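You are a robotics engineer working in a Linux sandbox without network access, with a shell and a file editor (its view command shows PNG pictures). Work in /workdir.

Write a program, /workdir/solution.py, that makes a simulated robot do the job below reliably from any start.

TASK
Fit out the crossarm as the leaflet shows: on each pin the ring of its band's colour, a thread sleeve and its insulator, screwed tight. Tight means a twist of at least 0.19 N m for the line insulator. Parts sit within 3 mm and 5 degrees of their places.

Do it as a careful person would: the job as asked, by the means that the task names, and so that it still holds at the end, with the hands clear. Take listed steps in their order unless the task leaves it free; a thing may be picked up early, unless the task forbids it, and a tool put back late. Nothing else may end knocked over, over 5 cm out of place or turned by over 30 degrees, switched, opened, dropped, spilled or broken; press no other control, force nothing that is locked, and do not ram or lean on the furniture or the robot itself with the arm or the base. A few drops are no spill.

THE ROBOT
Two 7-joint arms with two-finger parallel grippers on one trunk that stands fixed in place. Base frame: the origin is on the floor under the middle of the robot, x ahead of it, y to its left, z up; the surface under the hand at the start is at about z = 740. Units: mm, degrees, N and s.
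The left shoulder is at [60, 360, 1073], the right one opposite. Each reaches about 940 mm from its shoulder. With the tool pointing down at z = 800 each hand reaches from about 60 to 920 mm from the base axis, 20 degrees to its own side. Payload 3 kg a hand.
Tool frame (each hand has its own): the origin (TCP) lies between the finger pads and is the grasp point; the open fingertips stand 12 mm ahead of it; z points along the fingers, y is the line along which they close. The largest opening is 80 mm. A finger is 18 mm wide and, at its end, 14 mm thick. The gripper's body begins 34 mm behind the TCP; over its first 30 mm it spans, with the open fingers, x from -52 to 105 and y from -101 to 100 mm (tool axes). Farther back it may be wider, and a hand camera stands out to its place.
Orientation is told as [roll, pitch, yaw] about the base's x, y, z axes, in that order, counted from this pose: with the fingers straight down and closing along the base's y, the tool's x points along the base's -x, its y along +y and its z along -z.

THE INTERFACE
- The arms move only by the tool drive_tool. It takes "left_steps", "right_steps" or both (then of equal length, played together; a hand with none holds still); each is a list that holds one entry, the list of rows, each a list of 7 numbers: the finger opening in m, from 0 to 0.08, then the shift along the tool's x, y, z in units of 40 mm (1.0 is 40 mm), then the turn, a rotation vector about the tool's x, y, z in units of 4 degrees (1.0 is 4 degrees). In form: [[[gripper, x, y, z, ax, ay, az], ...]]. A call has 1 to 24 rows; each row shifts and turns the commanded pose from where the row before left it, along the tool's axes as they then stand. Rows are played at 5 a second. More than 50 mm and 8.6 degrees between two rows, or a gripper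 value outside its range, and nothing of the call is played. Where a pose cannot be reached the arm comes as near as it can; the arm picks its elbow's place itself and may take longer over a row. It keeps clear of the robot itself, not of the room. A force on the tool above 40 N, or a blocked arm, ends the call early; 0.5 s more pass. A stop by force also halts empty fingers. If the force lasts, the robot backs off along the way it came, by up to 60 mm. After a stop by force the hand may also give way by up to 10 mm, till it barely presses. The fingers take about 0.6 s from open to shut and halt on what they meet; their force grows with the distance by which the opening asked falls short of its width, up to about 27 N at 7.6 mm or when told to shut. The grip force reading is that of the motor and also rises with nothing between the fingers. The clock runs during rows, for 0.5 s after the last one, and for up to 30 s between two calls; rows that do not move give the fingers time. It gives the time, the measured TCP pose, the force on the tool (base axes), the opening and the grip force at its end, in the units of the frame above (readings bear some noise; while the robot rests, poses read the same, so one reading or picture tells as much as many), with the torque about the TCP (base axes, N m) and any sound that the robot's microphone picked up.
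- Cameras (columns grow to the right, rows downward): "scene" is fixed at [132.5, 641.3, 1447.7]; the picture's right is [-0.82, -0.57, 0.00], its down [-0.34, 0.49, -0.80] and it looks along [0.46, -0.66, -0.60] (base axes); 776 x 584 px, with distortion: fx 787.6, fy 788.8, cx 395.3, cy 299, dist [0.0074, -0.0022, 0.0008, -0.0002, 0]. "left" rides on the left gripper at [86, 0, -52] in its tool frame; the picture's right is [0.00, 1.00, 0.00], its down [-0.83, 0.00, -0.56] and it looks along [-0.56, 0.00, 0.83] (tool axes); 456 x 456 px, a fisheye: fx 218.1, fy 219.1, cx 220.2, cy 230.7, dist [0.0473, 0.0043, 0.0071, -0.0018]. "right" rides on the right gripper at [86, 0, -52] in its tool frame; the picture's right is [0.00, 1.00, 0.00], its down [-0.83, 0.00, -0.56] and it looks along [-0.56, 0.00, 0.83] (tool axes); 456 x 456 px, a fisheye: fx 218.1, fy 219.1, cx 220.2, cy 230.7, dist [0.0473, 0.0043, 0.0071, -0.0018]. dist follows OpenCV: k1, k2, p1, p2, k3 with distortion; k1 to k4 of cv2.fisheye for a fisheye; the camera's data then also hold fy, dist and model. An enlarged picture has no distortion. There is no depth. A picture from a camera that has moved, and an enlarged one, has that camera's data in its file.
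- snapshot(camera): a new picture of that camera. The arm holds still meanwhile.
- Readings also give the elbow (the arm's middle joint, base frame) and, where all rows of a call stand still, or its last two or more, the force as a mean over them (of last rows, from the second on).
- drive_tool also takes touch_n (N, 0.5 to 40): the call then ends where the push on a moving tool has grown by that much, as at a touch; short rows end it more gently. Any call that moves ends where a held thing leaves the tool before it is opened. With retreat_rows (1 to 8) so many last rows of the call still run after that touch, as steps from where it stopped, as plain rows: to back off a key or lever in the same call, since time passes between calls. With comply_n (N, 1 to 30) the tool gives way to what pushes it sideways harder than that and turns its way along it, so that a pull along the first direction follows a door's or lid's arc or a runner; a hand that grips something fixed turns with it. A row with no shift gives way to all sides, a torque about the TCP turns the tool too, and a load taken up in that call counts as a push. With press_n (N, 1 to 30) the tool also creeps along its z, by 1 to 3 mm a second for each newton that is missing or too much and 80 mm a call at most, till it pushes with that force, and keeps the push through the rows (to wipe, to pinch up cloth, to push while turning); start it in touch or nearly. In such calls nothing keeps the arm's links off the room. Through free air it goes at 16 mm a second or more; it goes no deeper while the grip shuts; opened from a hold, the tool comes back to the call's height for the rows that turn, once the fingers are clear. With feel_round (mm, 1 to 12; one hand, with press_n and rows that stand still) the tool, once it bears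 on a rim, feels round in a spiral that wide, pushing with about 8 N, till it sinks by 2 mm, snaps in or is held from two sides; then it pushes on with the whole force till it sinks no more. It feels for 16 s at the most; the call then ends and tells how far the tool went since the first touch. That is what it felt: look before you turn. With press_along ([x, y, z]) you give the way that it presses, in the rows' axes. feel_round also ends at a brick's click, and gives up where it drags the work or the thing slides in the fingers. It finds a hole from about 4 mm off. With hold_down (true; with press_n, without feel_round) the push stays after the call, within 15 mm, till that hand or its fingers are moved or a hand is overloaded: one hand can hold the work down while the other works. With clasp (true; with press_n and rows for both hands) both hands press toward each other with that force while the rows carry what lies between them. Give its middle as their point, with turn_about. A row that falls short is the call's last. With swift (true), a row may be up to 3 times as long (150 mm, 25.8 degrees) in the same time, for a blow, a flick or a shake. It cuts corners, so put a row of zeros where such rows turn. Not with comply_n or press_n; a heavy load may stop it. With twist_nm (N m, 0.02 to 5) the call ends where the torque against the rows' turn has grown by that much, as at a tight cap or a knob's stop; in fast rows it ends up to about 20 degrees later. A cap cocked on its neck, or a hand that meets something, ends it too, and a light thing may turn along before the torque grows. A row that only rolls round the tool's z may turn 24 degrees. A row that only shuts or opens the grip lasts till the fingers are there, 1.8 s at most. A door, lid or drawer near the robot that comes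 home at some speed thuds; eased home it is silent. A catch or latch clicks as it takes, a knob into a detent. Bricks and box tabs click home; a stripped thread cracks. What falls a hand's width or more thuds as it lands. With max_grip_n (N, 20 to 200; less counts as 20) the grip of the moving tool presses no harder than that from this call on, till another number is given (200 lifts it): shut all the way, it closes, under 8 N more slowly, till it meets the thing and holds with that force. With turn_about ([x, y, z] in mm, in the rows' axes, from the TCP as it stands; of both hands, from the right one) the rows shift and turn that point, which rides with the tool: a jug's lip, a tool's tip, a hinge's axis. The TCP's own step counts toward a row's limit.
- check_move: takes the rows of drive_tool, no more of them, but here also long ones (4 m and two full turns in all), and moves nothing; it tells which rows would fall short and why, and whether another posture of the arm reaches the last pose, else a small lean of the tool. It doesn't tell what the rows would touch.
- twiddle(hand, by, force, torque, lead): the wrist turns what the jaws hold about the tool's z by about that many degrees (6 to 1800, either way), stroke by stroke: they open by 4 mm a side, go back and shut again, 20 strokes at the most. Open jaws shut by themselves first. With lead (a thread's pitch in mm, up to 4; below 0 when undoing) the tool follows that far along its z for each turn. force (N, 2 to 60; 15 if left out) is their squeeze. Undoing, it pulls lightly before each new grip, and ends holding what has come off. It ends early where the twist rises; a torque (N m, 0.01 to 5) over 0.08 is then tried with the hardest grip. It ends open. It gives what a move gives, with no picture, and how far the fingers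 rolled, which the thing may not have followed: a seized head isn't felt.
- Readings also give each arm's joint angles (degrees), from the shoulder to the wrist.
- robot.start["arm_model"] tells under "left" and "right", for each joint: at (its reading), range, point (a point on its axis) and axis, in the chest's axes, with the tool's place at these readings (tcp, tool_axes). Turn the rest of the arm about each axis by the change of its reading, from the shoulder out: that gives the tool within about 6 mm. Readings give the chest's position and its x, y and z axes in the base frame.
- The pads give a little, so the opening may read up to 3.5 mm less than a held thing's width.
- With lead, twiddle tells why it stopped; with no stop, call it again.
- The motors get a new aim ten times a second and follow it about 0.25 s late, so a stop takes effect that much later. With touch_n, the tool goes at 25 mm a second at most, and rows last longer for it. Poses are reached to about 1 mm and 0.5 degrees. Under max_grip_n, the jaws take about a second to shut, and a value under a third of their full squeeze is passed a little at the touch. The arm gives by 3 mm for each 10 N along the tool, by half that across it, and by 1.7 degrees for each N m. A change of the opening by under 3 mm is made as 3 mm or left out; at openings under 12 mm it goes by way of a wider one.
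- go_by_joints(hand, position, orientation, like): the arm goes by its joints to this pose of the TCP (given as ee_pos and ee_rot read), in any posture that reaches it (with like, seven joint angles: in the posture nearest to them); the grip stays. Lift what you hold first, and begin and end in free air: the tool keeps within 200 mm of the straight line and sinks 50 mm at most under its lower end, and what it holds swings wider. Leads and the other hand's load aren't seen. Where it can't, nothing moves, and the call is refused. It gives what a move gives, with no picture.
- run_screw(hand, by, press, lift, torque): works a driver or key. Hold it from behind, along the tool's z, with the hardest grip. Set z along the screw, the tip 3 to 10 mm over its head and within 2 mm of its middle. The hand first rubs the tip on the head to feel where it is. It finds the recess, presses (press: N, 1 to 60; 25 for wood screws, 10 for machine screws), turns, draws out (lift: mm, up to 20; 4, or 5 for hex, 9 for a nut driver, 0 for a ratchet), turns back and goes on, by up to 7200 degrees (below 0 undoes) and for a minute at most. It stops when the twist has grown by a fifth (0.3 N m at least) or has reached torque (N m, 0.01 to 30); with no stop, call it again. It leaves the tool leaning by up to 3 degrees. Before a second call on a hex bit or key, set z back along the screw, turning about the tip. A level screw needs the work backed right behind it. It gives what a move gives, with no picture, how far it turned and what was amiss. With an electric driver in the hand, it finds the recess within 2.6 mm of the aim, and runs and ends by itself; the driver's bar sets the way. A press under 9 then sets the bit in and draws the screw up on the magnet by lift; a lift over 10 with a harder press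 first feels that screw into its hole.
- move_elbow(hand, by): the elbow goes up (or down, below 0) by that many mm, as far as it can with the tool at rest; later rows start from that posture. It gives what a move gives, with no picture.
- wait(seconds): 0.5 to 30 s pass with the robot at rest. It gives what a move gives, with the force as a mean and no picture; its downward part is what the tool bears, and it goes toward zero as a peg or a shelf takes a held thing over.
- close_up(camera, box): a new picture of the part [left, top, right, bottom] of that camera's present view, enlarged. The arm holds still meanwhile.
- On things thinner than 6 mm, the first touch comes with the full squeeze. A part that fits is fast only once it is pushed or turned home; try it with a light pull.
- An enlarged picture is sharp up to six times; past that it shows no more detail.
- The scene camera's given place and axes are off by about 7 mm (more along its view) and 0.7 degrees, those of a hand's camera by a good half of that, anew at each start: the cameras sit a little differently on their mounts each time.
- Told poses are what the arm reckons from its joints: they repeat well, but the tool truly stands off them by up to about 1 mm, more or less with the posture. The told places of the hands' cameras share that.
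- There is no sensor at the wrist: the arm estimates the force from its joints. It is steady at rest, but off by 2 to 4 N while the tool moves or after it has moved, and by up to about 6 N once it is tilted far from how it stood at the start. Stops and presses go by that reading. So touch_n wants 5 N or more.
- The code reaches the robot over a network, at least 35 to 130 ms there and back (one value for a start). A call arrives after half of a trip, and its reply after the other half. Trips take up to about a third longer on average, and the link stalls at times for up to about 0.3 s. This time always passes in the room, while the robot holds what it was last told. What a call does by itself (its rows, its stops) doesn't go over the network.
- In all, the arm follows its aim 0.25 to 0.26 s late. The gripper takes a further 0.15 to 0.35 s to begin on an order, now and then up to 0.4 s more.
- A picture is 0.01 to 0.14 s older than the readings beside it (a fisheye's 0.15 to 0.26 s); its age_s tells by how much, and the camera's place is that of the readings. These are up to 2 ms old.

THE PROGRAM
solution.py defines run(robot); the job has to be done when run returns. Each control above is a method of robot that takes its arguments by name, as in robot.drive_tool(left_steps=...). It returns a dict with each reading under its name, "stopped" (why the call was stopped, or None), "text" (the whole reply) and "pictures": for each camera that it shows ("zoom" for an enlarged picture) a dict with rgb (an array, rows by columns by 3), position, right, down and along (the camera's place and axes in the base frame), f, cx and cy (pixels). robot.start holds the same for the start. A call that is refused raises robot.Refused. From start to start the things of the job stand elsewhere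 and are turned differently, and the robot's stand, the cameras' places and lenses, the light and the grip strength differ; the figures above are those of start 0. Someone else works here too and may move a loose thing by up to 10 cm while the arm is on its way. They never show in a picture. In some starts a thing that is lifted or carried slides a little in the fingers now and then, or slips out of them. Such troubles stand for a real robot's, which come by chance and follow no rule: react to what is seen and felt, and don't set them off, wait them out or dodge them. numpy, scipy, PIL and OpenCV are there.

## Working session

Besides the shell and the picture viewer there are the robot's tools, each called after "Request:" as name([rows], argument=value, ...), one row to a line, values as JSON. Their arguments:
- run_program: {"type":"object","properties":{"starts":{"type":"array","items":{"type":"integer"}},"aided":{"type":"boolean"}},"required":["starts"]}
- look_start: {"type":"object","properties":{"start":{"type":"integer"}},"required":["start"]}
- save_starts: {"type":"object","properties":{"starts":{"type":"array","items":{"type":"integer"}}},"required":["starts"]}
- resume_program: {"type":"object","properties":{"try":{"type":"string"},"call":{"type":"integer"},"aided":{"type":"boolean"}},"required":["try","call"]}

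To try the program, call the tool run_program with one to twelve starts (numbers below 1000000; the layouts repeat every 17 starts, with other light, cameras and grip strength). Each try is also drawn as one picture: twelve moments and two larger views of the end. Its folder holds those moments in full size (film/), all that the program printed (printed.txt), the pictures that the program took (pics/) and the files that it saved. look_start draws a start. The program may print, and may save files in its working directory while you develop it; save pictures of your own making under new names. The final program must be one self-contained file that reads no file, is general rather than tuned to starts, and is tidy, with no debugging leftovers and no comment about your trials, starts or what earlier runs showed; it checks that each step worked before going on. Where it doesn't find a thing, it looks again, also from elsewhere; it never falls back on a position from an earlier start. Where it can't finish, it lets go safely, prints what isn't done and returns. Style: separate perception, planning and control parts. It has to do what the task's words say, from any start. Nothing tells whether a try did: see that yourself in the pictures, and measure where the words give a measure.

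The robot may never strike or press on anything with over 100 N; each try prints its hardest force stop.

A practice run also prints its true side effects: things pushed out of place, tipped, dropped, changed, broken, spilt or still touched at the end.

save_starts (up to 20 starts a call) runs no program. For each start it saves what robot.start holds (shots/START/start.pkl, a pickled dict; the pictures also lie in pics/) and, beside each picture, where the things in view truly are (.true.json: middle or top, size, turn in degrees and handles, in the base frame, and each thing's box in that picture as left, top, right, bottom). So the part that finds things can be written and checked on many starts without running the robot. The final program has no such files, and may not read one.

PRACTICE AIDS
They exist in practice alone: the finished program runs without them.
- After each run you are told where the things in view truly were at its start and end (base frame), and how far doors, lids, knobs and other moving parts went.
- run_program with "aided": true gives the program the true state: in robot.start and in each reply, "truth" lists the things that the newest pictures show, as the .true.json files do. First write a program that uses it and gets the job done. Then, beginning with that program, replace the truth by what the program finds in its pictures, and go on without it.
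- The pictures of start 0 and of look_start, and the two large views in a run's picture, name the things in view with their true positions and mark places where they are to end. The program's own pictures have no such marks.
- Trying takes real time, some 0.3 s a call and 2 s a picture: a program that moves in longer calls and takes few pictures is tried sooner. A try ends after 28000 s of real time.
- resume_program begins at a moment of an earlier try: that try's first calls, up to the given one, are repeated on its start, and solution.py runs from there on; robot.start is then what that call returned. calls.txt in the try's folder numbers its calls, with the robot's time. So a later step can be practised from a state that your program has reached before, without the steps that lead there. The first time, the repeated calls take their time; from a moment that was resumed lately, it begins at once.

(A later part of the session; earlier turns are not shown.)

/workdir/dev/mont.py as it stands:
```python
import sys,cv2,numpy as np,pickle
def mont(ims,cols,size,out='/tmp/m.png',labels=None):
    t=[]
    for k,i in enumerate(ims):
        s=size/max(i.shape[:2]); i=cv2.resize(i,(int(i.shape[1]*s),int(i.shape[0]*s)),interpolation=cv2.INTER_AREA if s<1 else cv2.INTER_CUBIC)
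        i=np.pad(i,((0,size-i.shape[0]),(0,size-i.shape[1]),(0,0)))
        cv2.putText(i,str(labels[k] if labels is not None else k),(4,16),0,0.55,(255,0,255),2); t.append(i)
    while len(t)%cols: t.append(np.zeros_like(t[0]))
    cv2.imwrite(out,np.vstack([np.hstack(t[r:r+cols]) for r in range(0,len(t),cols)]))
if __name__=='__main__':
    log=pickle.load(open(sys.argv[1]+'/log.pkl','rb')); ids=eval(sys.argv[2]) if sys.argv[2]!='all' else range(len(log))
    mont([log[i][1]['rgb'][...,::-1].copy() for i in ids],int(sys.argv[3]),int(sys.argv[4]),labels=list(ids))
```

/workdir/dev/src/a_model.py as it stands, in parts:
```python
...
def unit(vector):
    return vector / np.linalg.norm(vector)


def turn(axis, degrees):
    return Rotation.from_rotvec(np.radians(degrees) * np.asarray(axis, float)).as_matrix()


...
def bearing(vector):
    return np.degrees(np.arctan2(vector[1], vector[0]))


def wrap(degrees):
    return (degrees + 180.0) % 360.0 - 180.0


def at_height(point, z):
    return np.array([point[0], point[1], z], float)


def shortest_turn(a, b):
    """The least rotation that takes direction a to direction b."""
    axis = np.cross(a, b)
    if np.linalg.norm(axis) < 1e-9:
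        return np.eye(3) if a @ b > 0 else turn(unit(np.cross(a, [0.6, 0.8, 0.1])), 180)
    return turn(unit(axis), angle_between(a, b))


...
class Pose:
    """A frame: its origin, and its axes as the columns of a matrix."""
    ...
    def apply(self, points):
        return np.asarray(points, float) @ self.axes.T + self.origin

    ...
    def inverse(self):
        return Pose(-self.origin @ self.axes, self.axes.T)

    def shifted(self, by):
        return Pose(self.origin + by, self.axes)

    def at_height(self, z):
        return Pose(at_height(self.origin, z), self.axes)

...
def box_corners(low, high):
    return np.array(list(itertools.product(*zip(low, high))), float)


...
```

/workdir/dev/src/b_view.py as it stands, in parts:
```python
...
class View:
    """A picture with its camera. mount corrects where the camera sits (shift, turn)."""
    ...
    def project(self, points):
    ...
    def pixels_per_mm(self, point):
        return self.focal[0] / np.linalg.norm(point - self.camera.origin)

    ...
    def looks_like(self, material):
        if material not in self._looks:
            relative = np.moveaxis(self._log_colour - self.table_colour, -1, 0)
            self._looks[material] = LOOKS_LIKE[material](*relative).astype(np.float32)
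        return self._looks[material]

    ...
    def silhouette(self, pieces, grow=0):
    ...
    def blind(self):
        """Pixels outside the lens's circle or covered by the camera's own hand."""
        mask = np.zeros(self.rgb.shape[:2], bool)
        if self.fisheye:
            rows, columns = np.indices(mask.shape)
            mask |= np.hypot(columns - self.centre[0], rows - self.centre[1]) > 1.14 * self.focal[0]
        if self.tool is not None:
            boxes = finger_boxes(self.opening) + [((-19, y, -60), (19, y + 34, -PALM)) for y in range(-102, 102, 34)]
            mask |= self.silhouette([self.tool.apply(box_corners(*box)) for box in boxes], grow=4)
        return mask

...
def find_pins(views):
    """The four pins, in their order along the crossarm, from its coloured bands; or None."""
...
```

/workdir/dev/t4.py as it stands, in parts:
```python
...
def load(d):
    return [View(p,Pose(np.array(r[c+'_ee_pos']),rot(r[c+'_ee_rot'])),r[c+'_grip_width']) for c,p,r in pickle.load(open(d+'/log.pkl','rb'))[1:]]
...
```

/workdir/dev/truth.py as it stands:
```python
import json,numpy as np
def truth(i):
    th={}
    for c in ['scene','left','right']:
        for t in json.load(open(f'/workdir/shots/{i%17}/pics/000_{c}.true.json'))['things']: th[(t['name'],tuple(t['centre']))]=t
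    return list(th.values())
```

View /tmp/m.png

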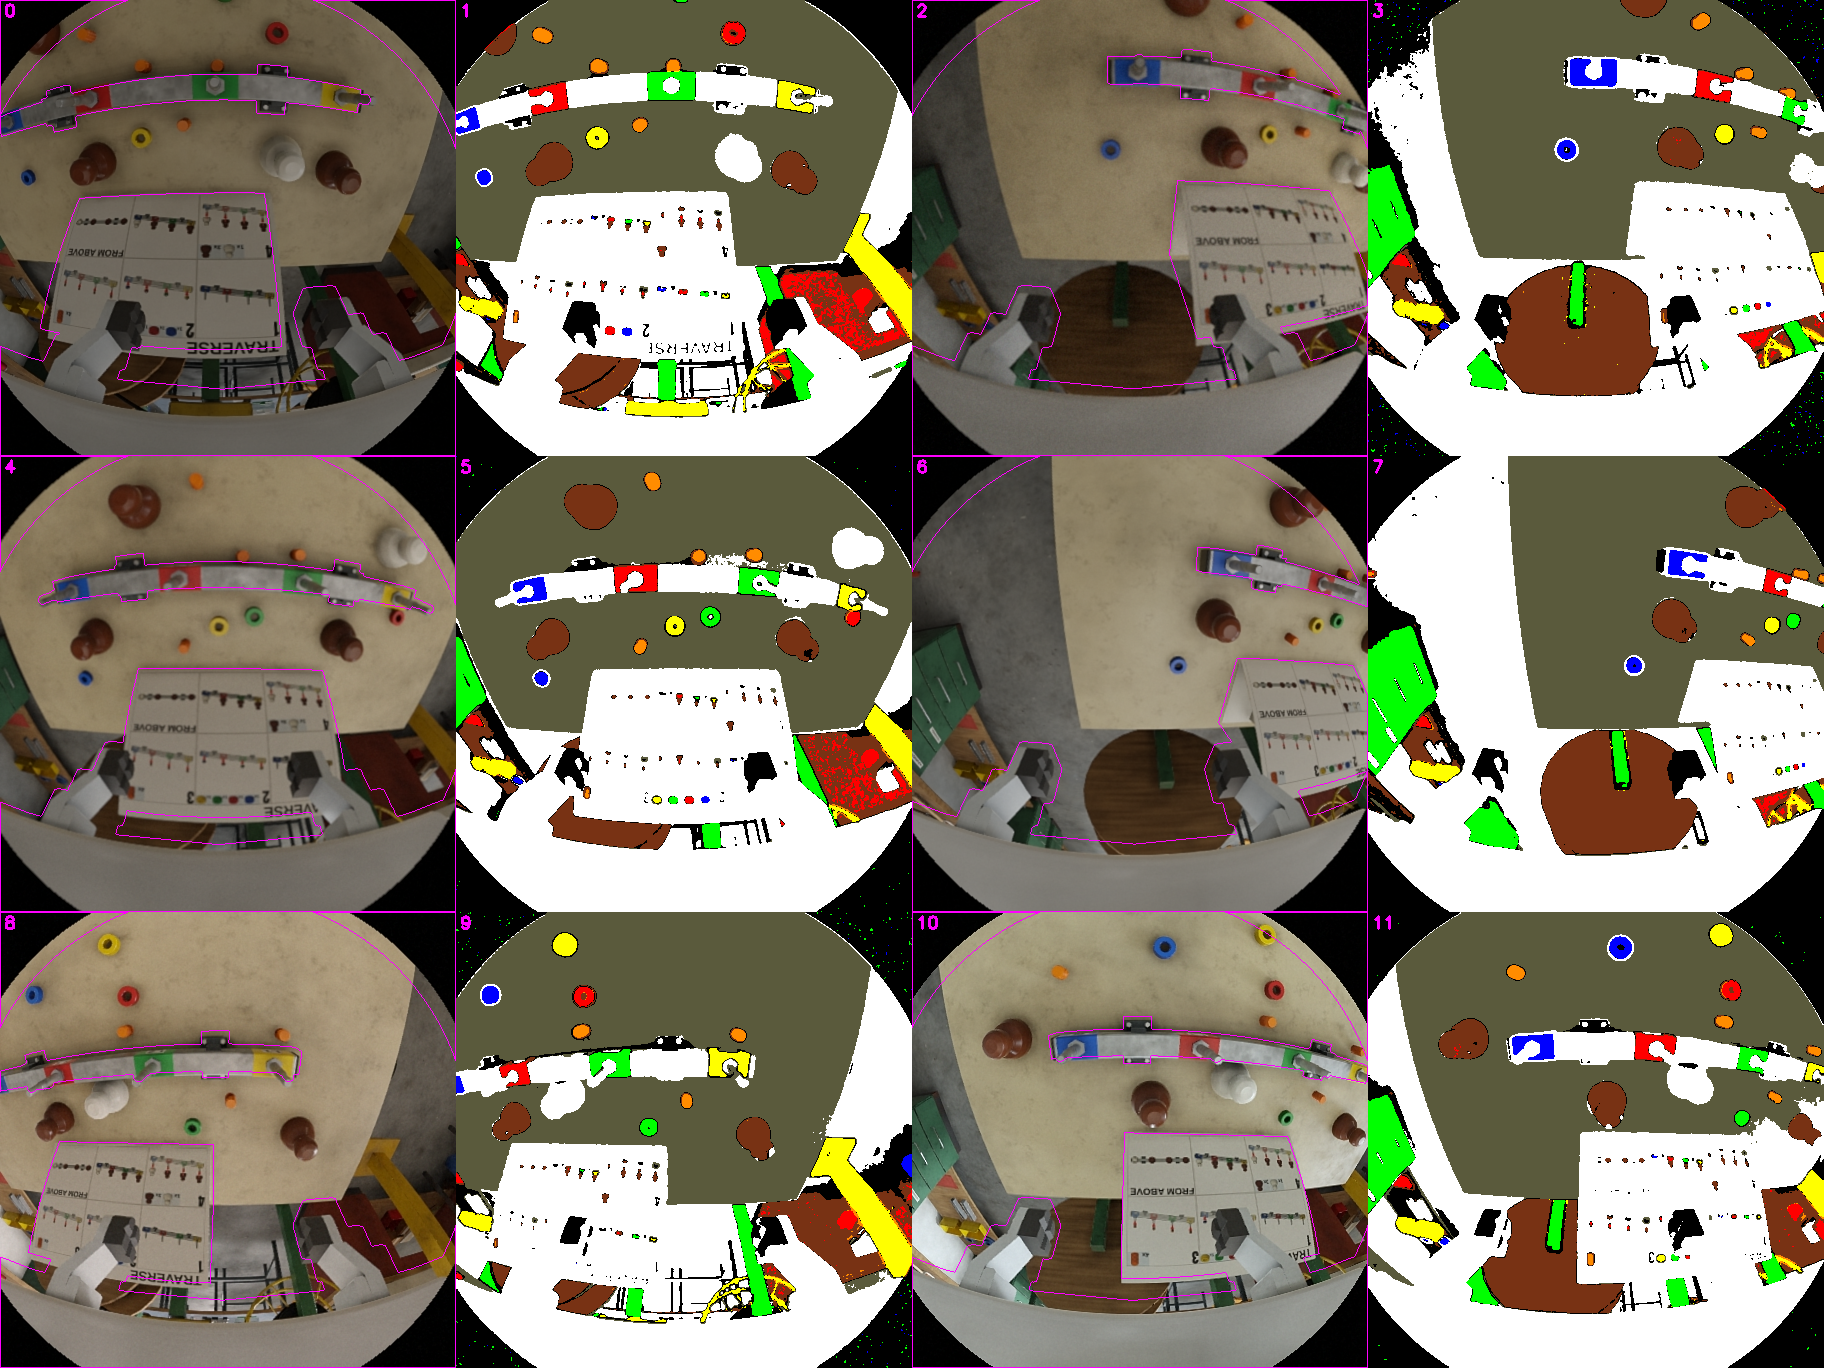

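```bash
cd /workdir/dev; sed -i 's/> 1.14 \* self.focal/> 1.19 * self.focal/' src/b_view.py; cat > src/e_control.py <<'EOF'
# ============================================================================
# Control
# ============================================================================

class Trouble(Exception):
    """A step did not go as it should."""


class Link:
    """The connection to the robot, with its latest readings."""

    def __init__(self, robot):
        self.robot, self.readings = robot, robot.start

    def call(self, control, **arguments):
        reply = getattr(self.robot, control)(**arguments)
        if "left_ee_pos" in reply:
            self.readings = reply
        return reply


def eased(count):
    """Shares of a way, from just after 0 to 1, that start and end slowly."""
    steps = np.minimum(np.minimum(np.arange(count) + 1, count - np.arange(count)) / 3, 1)
    return np.cumsum(steps) / steps.sum()


class Arm:
    """One arm with its gripper and camera."""
    ROWS_PER_CALL, ROW_SHIFT, ROW_TURN = 24, 45.0, 8.0

    def __init__(self, link, hand):
        self.link, self.hand = link, hand
        self.aim, self.aim_weight = self.pose, 3
        self.opening = 80.0
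        picture = link.readings["pictures"][hand]
        first = View(picture, self.pose, self.width)
        self.lens, self.camera_in_tool = picture, self.pose.inverse() @ first.told
        self.mount, self.table_colour = np.zeros(6), first.table_colour

    # ---- readings

    def _read(self, name):
        return np.array(self.link.readings[f"{self.hand}_{name}"], float)

    @property
    def pose(self):
        return Pose(self._read("ee_pos"),
                    Rotation.from_euler("xyz", self._read("ee_rot"), degrees=True).as_matrix() @ TOOL_DOWN)

    @property
    def width(self):
        return float(self._read("grip_width"))

    @property
    def force(self):
        return self._read("contact_force")

    @property
    def twist(self):
        """The torque against a clockwise turn, seen from above."""
        return float(self._read("moment")[2])

    def holds(self, kind):
        return self.opening == 0 and abs(self.width - GRIP_WIDTH[kind] + 1) < 4

    # ---- pictures

    def wide_view(self):
        picture = self.link.call("snapshot", camera=self.hand)["pictures"][self.hand]
        view = View(picture, self.pose, self.width, self.mount)
        self.table_colour = view.table_colour
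        return view

    def close_view(self, points, margin):
        """An enlarged picture that shows these points with so many mm around them."""
        camera = self.pose @ self.camera_in_tool
        now = dict(self.lens, position=camera.origin, **dict(zip(("right", "down", "along"), camera.axes.T)))
        wide = View(now, mount=self.mount, table_colour=self.table_colour)
        pixels = wide.project(points)
        low, high = pixels.min(0), pixels.max(0)
        half = (high - low).max() / 2 + margin * wide.pixels_per_mm(np.mean(points, 0))
        half = np.clip(half, wide.size[0] / 12, wide.size[0] / 3)
        middle = np.clip((low + high) / 2, half, wide.size - half)
        box = [int(edge) for edge in (*(middle - half), *(middle + half))]
        picture = self.link.call("close_up", camera=self.hand, box=box)["pictures"]["zoom"]
        return View(picture, self.pose, self.width, self.mount, self.table_colour)

    # ---- motion

    def _way(self, start, goal, step, ease):
        """Poses from start to goal; the wrist rolls the way round that its joint allows."""
        (lean0, yaw0), (lean1, yaw1) = (lean_and_yaw(self.hand, pose) for pose in (start, goal))
        size = max(np.linalg.norm(goal.origin - start.origin) / step,
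                   np.hypot(yaw1 - yaw0, np.linalg.norm(lean1 - lean0) * 1.3) / self.ROW_TURN)
        for count in itertools.count(max(1, int(np.ceil(size)))):
            shares = eased(count) if ease else np.arange(1, count + 1) / count
            if np.diff(shares, prepend=0).max() * size <= 1.001:
                return [tool_pose(start.origin + s * (goal.origin - start.origin),
                                  yaw0 + s * (yaw1 - yaw0), lean0 + s * (lean1 - lean0)) for s in shares]

    def _row(self, start, goal):
        step = start.inverse() @ goal
        return [float(value) for value in (self.opening / 1000, *step.origin / 40,
                                           *Rotation.from_matrix(step.axes).as_rotvec(degrees=True) / 4)]

    def drive(self, rows, **options):
        return self.link.call("drive_tool", **{f"{self.hand}_steps": [rows]}, **options)

    def still_rows(self, count):
        return [self._row(self.aim, self.aim)] * count

    def lose_aim(self):
        """After a call that moved the commanded pose by itself, start from the measured one."""
        self.aim, self.aim_weight = self.pose, 1

    def _track_aim(self):
        """The commanded pose isn't told, so it is averaged from the poses reached in free air."""
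        shift = self.pose.origin - self.aim.origin
        roll = Rotation.from_matrix(self.pose.axes @ self.aim.axes.T).as_rotvec()
        if np.linalg.norm(shift) > 2.5 or np.degrees(np.linalg.norm(roll)) > 1.2:
            return self.lose_aim()
        self.aim_weight = min(self.aim_weight + 1, 5)
        self.aim = Pose(self.aim.origin + shift / self.aim_weight,
                        Rotation.from_rotvec(roll / self.aim_weight).as_matrix() @ self.aim.axes)

    def move(self, *goals, step=ROW_SHIFT, touch=None):
        """Go through the goals on straight lines. With touch (N), tell whether it was met."""
        way = [self.aim]
        for goal in goals:
            way += self._way(way[-1], goal, step, ease=touch is None)
        options = {} if touch is None else {"touch_n": touch}
        for first in range(0, len(way) - 1, self.ROWS_PER_CALL):
            poses = way[first:first + self.ROWS_PER_CALL + 1]
            reply = self.drive([self._row(*pair) for pair in zip(poses, poses[1:])], **options)
            if reply["stopped"]:
                self.lose_aim()
                if touch is not None and "force" in reply["stopped"]:
                    return True
                raise Trouble(f"the {self.hand} arm was stopped: {reply['stopped']}")
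            self.aim = poses[-1]
        if np.linalg.norm(self.pose.origin - self.aim.origin) > 4 and "out of reach" not in reply["text"]:
            self.drive(self.still_rows(3))
        missed = np.linalg.norm(self.pose.origin - self.aim.origin)
        askew = np.degrees(Rotation.from_matrix(self.pose.axes @ self.aim.axes.T).magnitude())
        self._track_aim()
        if missed > 8 or askew > 4:
            raise Trouble(f"the {self.hand} arm fell short by {missed:.0f} mm and {askew:.0f} degrees")
        return False

    def travel(self, goal, height, step=ROW_SHIFT):
        """Up to the height, across, and down to the goal."""
        height = max(height, goal.origin[2])
        goals = [self.aim.at_height(height)] if self.aim.origin[2] < height - 3 else []
        goals.append(goal.at_height(height))
        if height > goal.origin[2] + 1:
            goals.append(goal)
        self.move(*goals, step=step)

    def settle(self, goal, within=0.45):
        """Nudge the tool till it is measured over the goal; friction holds it back a little."""
        for _ in range(4):
            miss = at_height(goal.origin - self.pose.origin, 0)
            if np.linalg.norm(miss) < within:
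                return
            self.drive([self._row(self.aim, self.aim.shifted(0.7 * miss))] + self.still_rows(1))
            self.aim = self.aim.shifted(0.7 * miss)

    def set_opening(self, opening):
        """Open to so many mm; 0 grips."""
        if opening != self.opening:
            self.opening = float(opening)
            self.drive(self.still_rows(1))


EOF
cat > src/d_plan.py <<'EOF'
# ============================================================================
# Planning
# ============================================================================

SIDE = {"left": 1, "right": -1}
SHOULDER = {hand: np.array([60.0, 360.0 * side, 1073.0]) for hand, side in SIDE.items()}
WRIST_BEHIND, WRIST_ASIDE, WRIST_REACH = 207.0, 88.0, (290.0, 700.0)
ROLL_MIDDLE, ROLL_HALF_RANGE = 45.0, 145.0


def tool_pose(point, yaw, lean=np.zeros(3)):
    """The tool pointing down, turned by yaw, then leaned by a level rotation vector."""
    return Pose(np.array(point, float),
                Rotation.from_rotvec(lean, degrees=True).as_matrix() @ turn(UP, yaw) @ TOOL_DOWN)


def middle_yaw(hand, point):
    """The yaw at which the wrist's last joint is in the middle of its range."""
    return bearing(point - SHOULDER[hand]) - SIDE[hand] * ROLL_MIDDLE


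def lean_and_yaw(hand, pose):
    lean = shortest_turn(-UP, pose.axis)
    middle = middle_yaw(hand, pose.origin)
    yaw = middle + wrap(bearing(-lean.T @ pose.axes[:, 0]) - middle)
    return Rotation.from_matrix(lean).as_rotvec(degrees=True), yaw


def wrist_of(hand, pose):
    flange = pose.origin - WRIST_BEHIND * pose.axis
    inward = SHOULDER[hand] - flange
    return flange + WRIST_ASIDE * unit(inward - (inward @ pose.axis) * pose.axis)


def reaches(hand, pose):
    stretch = np.linalg.norm(wrist_of(hand, pose) - SHOULDER[hand])
    roll = lean_and_yaw(hand, pose)[1] - middle_yaw(hand, pose.origin)
    return WRIST_REACH[0] < stretch < WRIST_REACH[1] and abs(roll) < ROLL_HALF_RANGE


EOF
cat > wrap.py <<'EOF'


# ---- development wrapper
import pickle as _pk, sys as _sys, time as _time, traceback as _tb
class _Logged:
    def __init__(s, robot):
        s._r = robot; s.start = robot.start; s.Refused = robot.Refused; s.log = [("start", {}, s._slim(robot.start))]
    def _slim(s, r):
        r = dict(r); r["pictures"] = {c: {k: v for k, v in p.items() if k != "rgb"} for c, p in r.get("pictures", {}).items()}; return r
    def __getattr__(s, name):
        def f(**k):
            try: r = getattr(s._r, name)(**k)
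            except s.Refused as e:
                s.log.append((name, k, {"refused": str(e)})); raise
            s.log.append((name, k, s._slim(r))); return r
        return f
_run = run
_L = None
def DBG(*a):
    _f.write("[%d] " % (len(_L.log) - 1) + " ".join(str(np.round(x, 2)) if isinstance(x, (np.ndarray, float, np.floating)) else str(x) for x in a) + "\n"); _f.flush()
def run(robot):
    global _L, _f
    _L = _Logged(robot); _f = open("debug.txt", "w")
    try: _run(_L)
    finally: _pk.dump(_L.log, open("calls.pkl", "wb"))
EOF
cat > build.sh <<'EOF'
#!/bin/bash
# build.sh [final | experiment.py]
cd /workdir/dev
if [ "$1" = final ]; then cat src/*.py | grep -v '^ *DBG(' > ../solution.py
else cat src/*.py $1 wrap.py > ../solution.py; fi
python3 -m py_compile ../solution.py && rm -rf ../__pycache__
EOF
chmod +x build.sh
cat > x1.py <<'EOF'
def run(robot):
    link=Link(robot); arms={h:Arm(link,h) for h in HANDS}
    park={h:tool_pose([330,560*SIDE[h],1100],0) for h in HANDS}
    for h in HANDS: arms[h].travel(park[h],1100)
    views=[]
    for h in HANDS:
        for x,y in ((480,330),(670,80)):
            arms[h].move(tool_pose([x,y*SIDE[h],1100],0)); views.append(arms[h].wide_view())
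        arms[h].move(park[h])
    pins=find_pins(views); DBG([p.pose.origin for p in pins])
    for h in HANDS:
        a=arms[h]
        for pin in pins:
            P=pin.pose.origin; m=middle_yaw(h,P)+SIDE[h]*20
            if not reaches(h,tool_pose(at_height(P,1000),m)): continue
            for dy,off,z in ((90,(0,0),925),(0,(0,0),925),(-90,(0,0),925),(-45,(20,60),950),(45,(-30,-60),960),(0,(50,0),930)):
                g=tool_pose(at_height(P,z),m+dy); g=g.shifted(g.axes@[*off,0])
                if not reaches(h,g): continue
                a.move(g); DBG(h,pin.colour,a.pose.origin-g.origin,a.aim.origin-g.origin,link.readings[h+'_joint angles'])
                a.close_view(np.vstack([pin.pose.apply(box_corners((-34,-20,30),(34,20,52))),at_height(P,PIN_TOP+8)]),6)
        a.travel(park[h],1100)
EOF
./build.sh x1.py
cat > rp.py <<'EOF'
import glob,pickle,time,sys,os
from mont import mont
from truth import truth
def DBG(*a): pass
for f in sorted(glob.glob('/workdir/dev/src/*.py')): exec(compile(open(f).read(),f,'exec'))
np.set_printoptions(precision=2,suppress=True,linewidth=170)
def rot(rpy): return Rotation.from_euler('xyz',rpy,degrees=True).as_matrix()@TOOL_DOWN
def calls(d):
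    log=pickle.load(open(d+'/calls.pkl','rb'))
    for i,(n,k,r) in enumerate(log):
        for c,p in r.get('pictures',{}).items():
            p['rgb']=cv2.imread(f'{d}/pics/{i:03d}_{c}.png')[...,::-1].copy()
    return log
def views_of(d,mounts=None):
    out={};tc={}
    for i,(n,k,r) in enumerate(calls(d)):
        if 'left_ee_pos' in r: last=r
        if n in('snapshot','close_up') and k['camera']!='scene':
            h=k['camera'];p=list(r['pictures'].values())[0]
            v=View(p,Pose(np.array(last[h+'_ee_pos']),rot(last[h+'_ee_rot'])),last[h+'_grip_width'],mounts[h] if mounts else np.zeros(6),tc.get(h) if n=='close_up' else None)
            tc[h]=v.table_colour; v.hand=h; v.call=i; out[i]=v
    return out
COL={'yellow':(0,255,255),'green':(0,255,0),'blue':(255,0,0),'red':(0,0,255),'orange':(0,140,255),'brown':(20,50,120),'white':(255,255,255),'table':(60,90,90)}
def classes(v):
    o=np.zeros_like(v.rgb)
    for k in list(COL)[::-1]: o[v.looks_like(k)>.5]=COL[k]
    return o
def bgr(v): return v.rgb[...,::-1].copy()
def draw(im,v,pieces,col=(255,0,255)):
    cv2.drawContours(im,cv2.findContours(v.silhouette(pieces).astype(np.uint8),cv2.RETR_LIST,1)[0],-1,col,1); return im
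EOF
```

```text
(no output)
```

Request:
run_program(starts=[0,7,13], aided=true)

```text
start 0: the program ran to its end; ended at 142 s after 86 calls; force stops 0; side effects: none; picture: runs/012_start0/film.png
truly, at the start (base frame, mm): phase ring middle [652.0, -66.0, 748.0], turned -134.0 degrees; thread sleeve middle [633.0, 15.0, 755.0], turned 92.0 degrees; phase ring middle [404.0, 84.0, 748.0], turned 161.0 degrees; thread sleeve middle [528.0, -49.0, 755.0], turned 104.0 degrees; phase ring middle [474.0, 169.0, 748.0], turned 162.0 degrees; thread sleeve middle [453.0, -148.0, 755.0], turned -146.0 degrees; phase ring middle [704.0, -376.0, 748.0], turned 51.0 degrees; thread sleeve middle [537.0, 73.0, 755.0], turned -6.0 degrees; line insulator middle [710.0, 307.0, 782.0], turned -7.0 degrees; line insulator middle [690.0, -166.0, 782.0], turned -138.0 degrees; line insulator middle [422.0, -250.0, 782.0], turned 165.0 degrees; line insulator middle [690.0, 190.0, 782.0], turned -119.0 degrees; leaflet middle [864.0, -30.0, 873.0], turned -90.0 degrees
truly, at the end (base frame, mm): phase ring middle [652.0, -66.0, 748.0], turned -134.0 degrees; thread sleeve middle [633.0, 15.0, 755.0], turned 92.0 degrees; phase ring middle [404.0, 84.0, 748.0], turned 161.0 degrees; thread sleeve middle [528.0, -49.0, 755.0], turned 104.0 degrees; phase ring middle [474.0, 169.0, 748.0], turned 162.0 degrees; thread sleeve middle [453.0, -148.0, 755.0], turned -146.0 degrees; phase ring middle [704.0, -376.0, 748.0], turned 51.0 degrees; thread sleeve middle [537.0, 73.0, 755.0], turned -6.0 degrees; line insulator middle [710.0, 307.0, 782.0], turned -7.0 degrees; line insulator middle [690.0, -166.0, 782.0], turned -138.0 degrees; line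 insulator middle [422.0, -250.0, 782.0], turned 165.0 degrees; line insulator middle [690.0, 190.0, 782.0], turned -119.0 degrees

start 7: the program ran to its end; ended at 137 s after 82 calls; force stops 0; side effects: none; picture: runs/012_start7/film.png
truly, at the start (base frame, mm): phase ring middle [476.0, 7.0, 748.0], turned -112.0 degrees; thread sleeve middle [668.0, 218.0, 755.0], turned -163.0 degrees; phase ring middle [709.0, 95.0, 748.0], turned -20.0 degrees; thread sleeve middle [437.0, 195.0, 755.0], turned -33.0 degrees; phase ring middle [552.0, 118.0, 748.0], turned 82.0 degrees; thread sleeve middle [749.0, -82.0, 755.0], turned 28.0 degrees; phase ring middle [544.0, -34.0, 748.0], turned 179.0 degrees; thread sleeve middle [600.0, -407.0, 755.0], turned 27.0 degrees; line insulator middle [685.0, 363.0, 782.0], turned 136.0 degrees; line insulator middle [486.0, -250.0, 782.0], turned -106.0 degrees; line insulator middle [752.0, -392.0, 782.0], turned 154.0 degrees; line insulator middle [755.0, 203.0, 782.0], turned 100.0 degrees
truly, at the end (base frame, mm): phase ring middle [476.0, 7.0, 748.0], turned -112.0 degrees; thread sleeve middle [668.0, 218.0, 755.0], turned -163.0 degrees; phase ring middle [709.0, 95.0, 748.0], turned -20.0 degrees; thread sleeve middle [437.0, 195.0, 755.0], turned -33.0 degrees; phase ring middle [552.0, 118.0, 748.0], turned 82.0 degrees; thread sleeve middle [749.0, -82.0, 755.0], turned 28.0 degrees; phase ring middle [544.0, -34.0, 748.0], turned 179.0 degrees; thread sleeve middle [600.0, -407.0, 755.0], turned 27.0 degrees; line insulator middle [685.0, 363.0, 782.0], turned 136.0 degrees; line insulator middle [486.0, -250.0, 782.0], turned -106.0 degrees; line insulator middle [752.0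, -392.0, 782.0], turned 154.0 degrees; line insulator middle [755.0, 203.0, 782.0], turned 100.0 degrees

start 13: the program ran to its end; ended at 122 s after 74 calls; force stops 0; side effects: none; picture: runs/012_start13/film.png
truly, at the start (base frame, mm): phase ring middle [729.0, -64.0, 748.0], turned -51.0 degrees; thread sleeve middle [497.0, 65.0, 755.0], turned -110.0 degrees; phase ring middle [536.0, 403.0, 748.0], turned 43.0 degrees; thread sleeve middle [788.0, -131.0, 755.0], turned -109.0 degrees; phase ring middle [579.0, 180.0, 748.0], turned 160.0 degrees; thread sleeve middle [560.0, 50.0, 755.0], turned 76.0 degrees; phase ring middle [743.0, 22.0, 748.0], turned 37.0 degrees; thread sleeve middle [541.0, 120.0, 755.0], turned -125.0 degrees; line insulator middle [776.0, 492.0, 782.0], turned 6.0 degrees; line insulator middle [379.0, -117.0, 782.0], turned 146.0 degrees; line insulator middle [817.0, -247.0, 782.0], turned 48.0 degrees; line insulator middle [727.0, 241.0, 782.0], turned -91.0 degrees; leaflet middle [896.0, 112.0, 873.0], turned -88.0 degrees
truly, at the end (base frame, mm): phase ring middle [729.0, -64.0, 748.0], turned -51.0 degrees; thread sleeve middle [497.0, 65.0, 755.0], turned -110.0 degrees; phase ring middle [536.0, 403.0, 748.0], turned 43.0 degrees; thread sleeve middle [788.0, -131.0, 755.0], turned -109.0 degrees; phase ring middle [579.0, 180.0, 748.0], turned 160.0 degrees; thread sleeve middle [560.0, 50.0, 755.0], turned 76.0 degrees; phase ring middle [743.0, 22.0, 748.0], turned 37.0 degrees; thread sleeve middle [541.0, 120.0, 755.0], turned -125.0 degrees; line insulator middle [776.0, 492.0, 782.0], turned 6.0 degrees; line insulator middle [379.0, -117.0, 782.0], turned 146.0 degrees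; line insulator middle [817.0, -247.0, 782.0], turned 48.0 degrees; line insulator middle [727.0, 241.0, 782.0], turned -91.0 degrees
```

```bash
cd /workdir/dev; ls; ls src; wc -l src/*; cat src/a_model.py
```

```text
build.sh
e1.py
e2.py
e3.py
e4.py
e5.py
e6.py
e7.py
e8.py
lib0.py
mont.py
rp.py
src
t1.py
t2.py
t3.py
t4.py
t5.py
truth.py
vis.py
wrap.py
x1.py
a_model.py
b_view.py
d_plan.py
e_control.py
  221 src/a_model.py
  250 src/b_view.py
   40 src/d_plan.py
  175 src/e_control.py
  686 total
"""Fit out the crossarm: a ring, a thread sleeve and an insulator on each pin.

Parts of this file: the job's model, perception, planning, control, the job.
Units are mm, degrees, N and N m; places are in the base frame.
"""
import itertools
from dataclasses import dataclass, field, replace
from functools import cached_property

import cv2
import numpy as np
from scipy.optimize import least_squares
from scipy.spatial.transform import Rotation

# ============================================================================
# Model: what the leaflet asks for, and the shapes of the things and the hand
# ============================================================================

HANDS = ("left", "right")
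BAND_COLOURS = ("yellow", "green", "red", "blue")
INSULATOR_FOR = {"yellow": "brown", "green": "brown", "red": "brown", "blue": "white"}
KIND_OF = {**dict.fromkeys(BAND_COLOURS, "ring"), "orange": "sleeve",
           "brown": "insulator", "white": "insulator"}
COUNT_OF = {**dict.fromkeys(KIND_OF, 1), "orange": 4, "brown": 3}

UP = np.array([0.0, 0.0, 1.0])
TABLE_Z = 740.0
BAR_BOTTOM, BAR_TOP, NUT_TOP, PIN_STEP, PIN_TOP = TABLE_Z + np.array([12, 52, 58, 109, 140.0])
BAR_HALF_WIDTH, BAND_HALF_LENGTH, BAR_OVERHANG, PIN_SPACING = 20.0, 34.0, 45.0, 200.0
LEAFLET_HALF_WIDTH, LEAFLET_LEAN, LEAFLET_HEIGHT, LEAFLET_DEPTH = 210.0, 125.0, 265.0, 193.0

# Round parts as convex pieces, each a list of (radius, height over the foot).
PROFILE = {
    "ring": [[(17, 0), (18, 1), (18, 15), (17, 16)]],
    "sleeve": [[(10, 0), (10.4, 1), (10.4, 27), (9, 31)]],
    "insulator": [[(39, 0), (40, 2), (39.5, 15), (33, 34), (20, 46)],
                  [(20, 46), (20, 55)],
                  [(20, 55), (25, 60), (25, 73), (21, 81), (11, 85)]],
}
HEIGHT = {"ring": 16.0, "sleeve": 31.0, "insulator": 85.0}
RADIUS = {"ring": 18.0, "sleeve": 10.5, "insulator": 40.0}
GRIP_WIDTH = {"ring": 36.0, "sleeve": 21.0, "insulator": 50.0}
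SEAT_Z = {"ring": NUT_TOP, "sleeve": PIN_TOP - 28.0, "insulator": PIN_TOP - 57.0}
THREAD_PITCH, THREAD_LENGTH = 4.0, 12.0

TOOL_DOWN = np.diag([-1.0, 1.0, -1.0])
FINGER_TIP, PALM = 12.0, 34.0


def unit(vector):
    return vector / np.linalg.norm(vector)


def turn(axis, degrees):
    return Rotation.from_rotvec(np.radians(degrees) * np.asarray(axis, float)).as_matrix()


def angle_between(a, b):
    return np.degrees(np.arccos(np.clip(unit(a) @ unit(b), -1, 1)))


def heading(degrees):
    return np.array([np.cos(np.radians(degrees)), np.sin(np.radians(degrees)), 0.0])


def bearing(vector):
    return np.degrees(np.arctan2(vector[1], vector[0]))


def wrap(degrees):
    return (degrees + 180.0) % 360.0 - 180.0


def at_height(point, z):
    return np.array([point[0], point[1], z], float)


def shortest_turn(a, b):
    """The least rotation that takes direction a to direction b."""
    axis = np.cross(a, b)
    if np.linalg.norm(axis) < 1e-9:
        return np.eye(3) if a @ b > 0 else turn(unit(np.cross(a, [0.6, 0.8, 0.1])), 180)
    return turn(unit(axis), angle_between(a, b))


@dataclass(frozen=True, eq=False)
class Pose:
    """A frame: its origin, and its axes as the columns of a matrix."""
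    origin: np.ndarray
    axes: np.ndarray = field(default_factory=lambda: np.eye(3))

    def apply(self, points):
        return np.asarray(points, float) @ self.axes.T + self.origin

    def local(self, points):
        return (np.asarray(points, float) - self.origin) @ self.axes

    def __matmul__(self, other):
        return Pose(self.apply(other.origin), self.axes @ other.axes)

    def inverse(self):
        return Pose(-self.origin @ self.axes, self.axes.T)

    def shifted(self, by):
        return Pose(self.origin + by, self.axes)

    def at_height(self, z):
        return Pose(at_height(self.origin, z), self.axes)

    @property
    def axis(self):
        return self.axes[:, 2]


def box_corners(low, high):
    return np.array(list(itertools.product(*zip(low, high))), float)


def lathe(profile, sides=48):
    a = np.linspace(0, 2 * np.pi, sides, endpoint=False)
    return np.vstack([np.c_[r * np.cos(a), r * np.sin(a), np.full(sides, z)] for r, z in profile])


SHAPE = {kind: [lathe(piece) for piece in pieces] for kind, pieces in PROFILE.items()}
NUT_SHAPE = lathe([(15, BAR_TOP - TABLE_Z), (15, NUT_TOP - TABLE_Z)], 6) @ turn(UP, 30)
PIN_SHAPE = [lathe([(r, z - TABLE_Z) for r, z in piece]) for piece in (
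    [(8, NUT_TOP), (8, PIN_STEP), (6.5, PIN_STEP + 3)],
    [(6.5, PIN_STEP + 3), (6.5, PIN_TOP - 2), (5, PIN_TOP)])]


def finger_boxes(opening):
    """The fingers as boxes (low corner, high corner) in the tool frame."""
    half = opening / 2
    one = [((-9, half, -6), (9, half + 14, FINGER_TIP)),
           ((-10, half + 5, -18), (10, half + 21, -6)),
           ((-11, half + 8, -PALM), (11, half + 27, -18))]
    return one + [((lo[0], -hi[1], lo[2]), (hi[0], -lo[1], hi[2])) for lo, hi in one]


BODY_BOXES = [((-19, -101, -85), (19, 101, -PALM)),      # palm
              ((-32, -101, -150), (32, 101, -85)),       # back of the hand
              ((-45, -45, -190), (45, 45, -105)),        # flange
              ((-53, -16, -86), (-19, 16, -40)),         # box beside the palm
              ((70, -16, -88), (108, 16, -44)),          # camera
              ((19, -9, -100), (80, 9, -66))]            # camera stalk


@dataclass(eq=False)
class Part:
    """A loose part. Its frame has the origin at its foot and z along its axis."""
    colour: str
    pose: Pose
    quality: float = 1.0

    @property
    def kind(self):
        return KIND_OF[self.colour]

    @property
    def middle(self):
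        return self.pose.apply([0, 0, HEIGHT[self.kind] / 2])

    @property
    def upright(self):
        return angle_between(self.pose.axis, UP) < 8

    def pieces(self):
        return [self.pose.apply(piece) for piece in SHAPE[self.kind]]


@dataclass(eq=False)
class Pin:
    """A pin. Its frame lies on the table under it, with x along the crossarm."""
    colour: str
    pose: Pose
    seen_by: dict = field(default_factory=dict)
    fitted: list = field(default_factory=list)

    def place(self, hand=None):
        """Where the pin stands as that hand reckons it."""
        return self.seen_by.get(hand, self.pose).origin

    def colour_for(self, kind):
        return {"ring": self.colour, "sleeve": "orange", "insulator": INSULATOR_FOR[self.colour]}[kind]

    def pieces(self):
        on_pin = [piece + UP * (SEAT_Z[kind] - TABLE_Z) for kind in self.fitted for piece in SHAPE[kind]]
        return [self.pose.apply(piece) for piece in [NUT_SHAPE, *PIN_SHAPE, *on_pin]]


@dataclass(eq=False)
class Bench:
    """All that is known to be on the table."""
    pins: list
    leaflet: Pose = None
    parts: list = field(default_factory=list)

    @property
    def bar(self):
        """The crossarm's frame: on the table under its middle, x along it."""
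        ends = self.pins[0].pose.origin, self.pins[-1].pose.origin
        return Pose(at_height(np.mean(ends, 0), TABLE_Z), turn(UP, bearing(ends[1] - ends[0])))

    def bar_boxes(self):
        """The crossarm's tube and its two feet, in its own frame."""
        half = 1.5 * PIN_SPACING + BAR_OVERHANG
        boxes = [((-half, -BAR_HALF_WIDTH, BAR_BOTTOM - TABLE_Z), (half, BAR_HALF_WIDTH, BAR_TOP - TABLE_Z))]
        for x in (-PIN_SPACING, PIN_SPACING):
            boxes += [((x - 24, -42, 0), (x + 24, 42, 16)), ((x - 16, -26, 0), (x + 16, 26, 42))]
        return boxes

    def fixed_pieces(self):
        pieces = [self.bar.apply(box_corners(*box)) for box in self.bar_boxes()]
        pieces += [piece for pin in self.pins for piece in pin.pieces()]
        if self.leaflet is not None:
            pieces.append(self.leaflet.apply(
                [(x, y, z) for y in (-LEAFLET_HALF_WIDTH, LEAFLET_HALF_WIDTH)
                 for x, z in ((0, 0), (LEAFLET_LEAN, LEAFLET_HEIGHT), (LEAFLET_DEPTH, 0))]))
        return pieces
```

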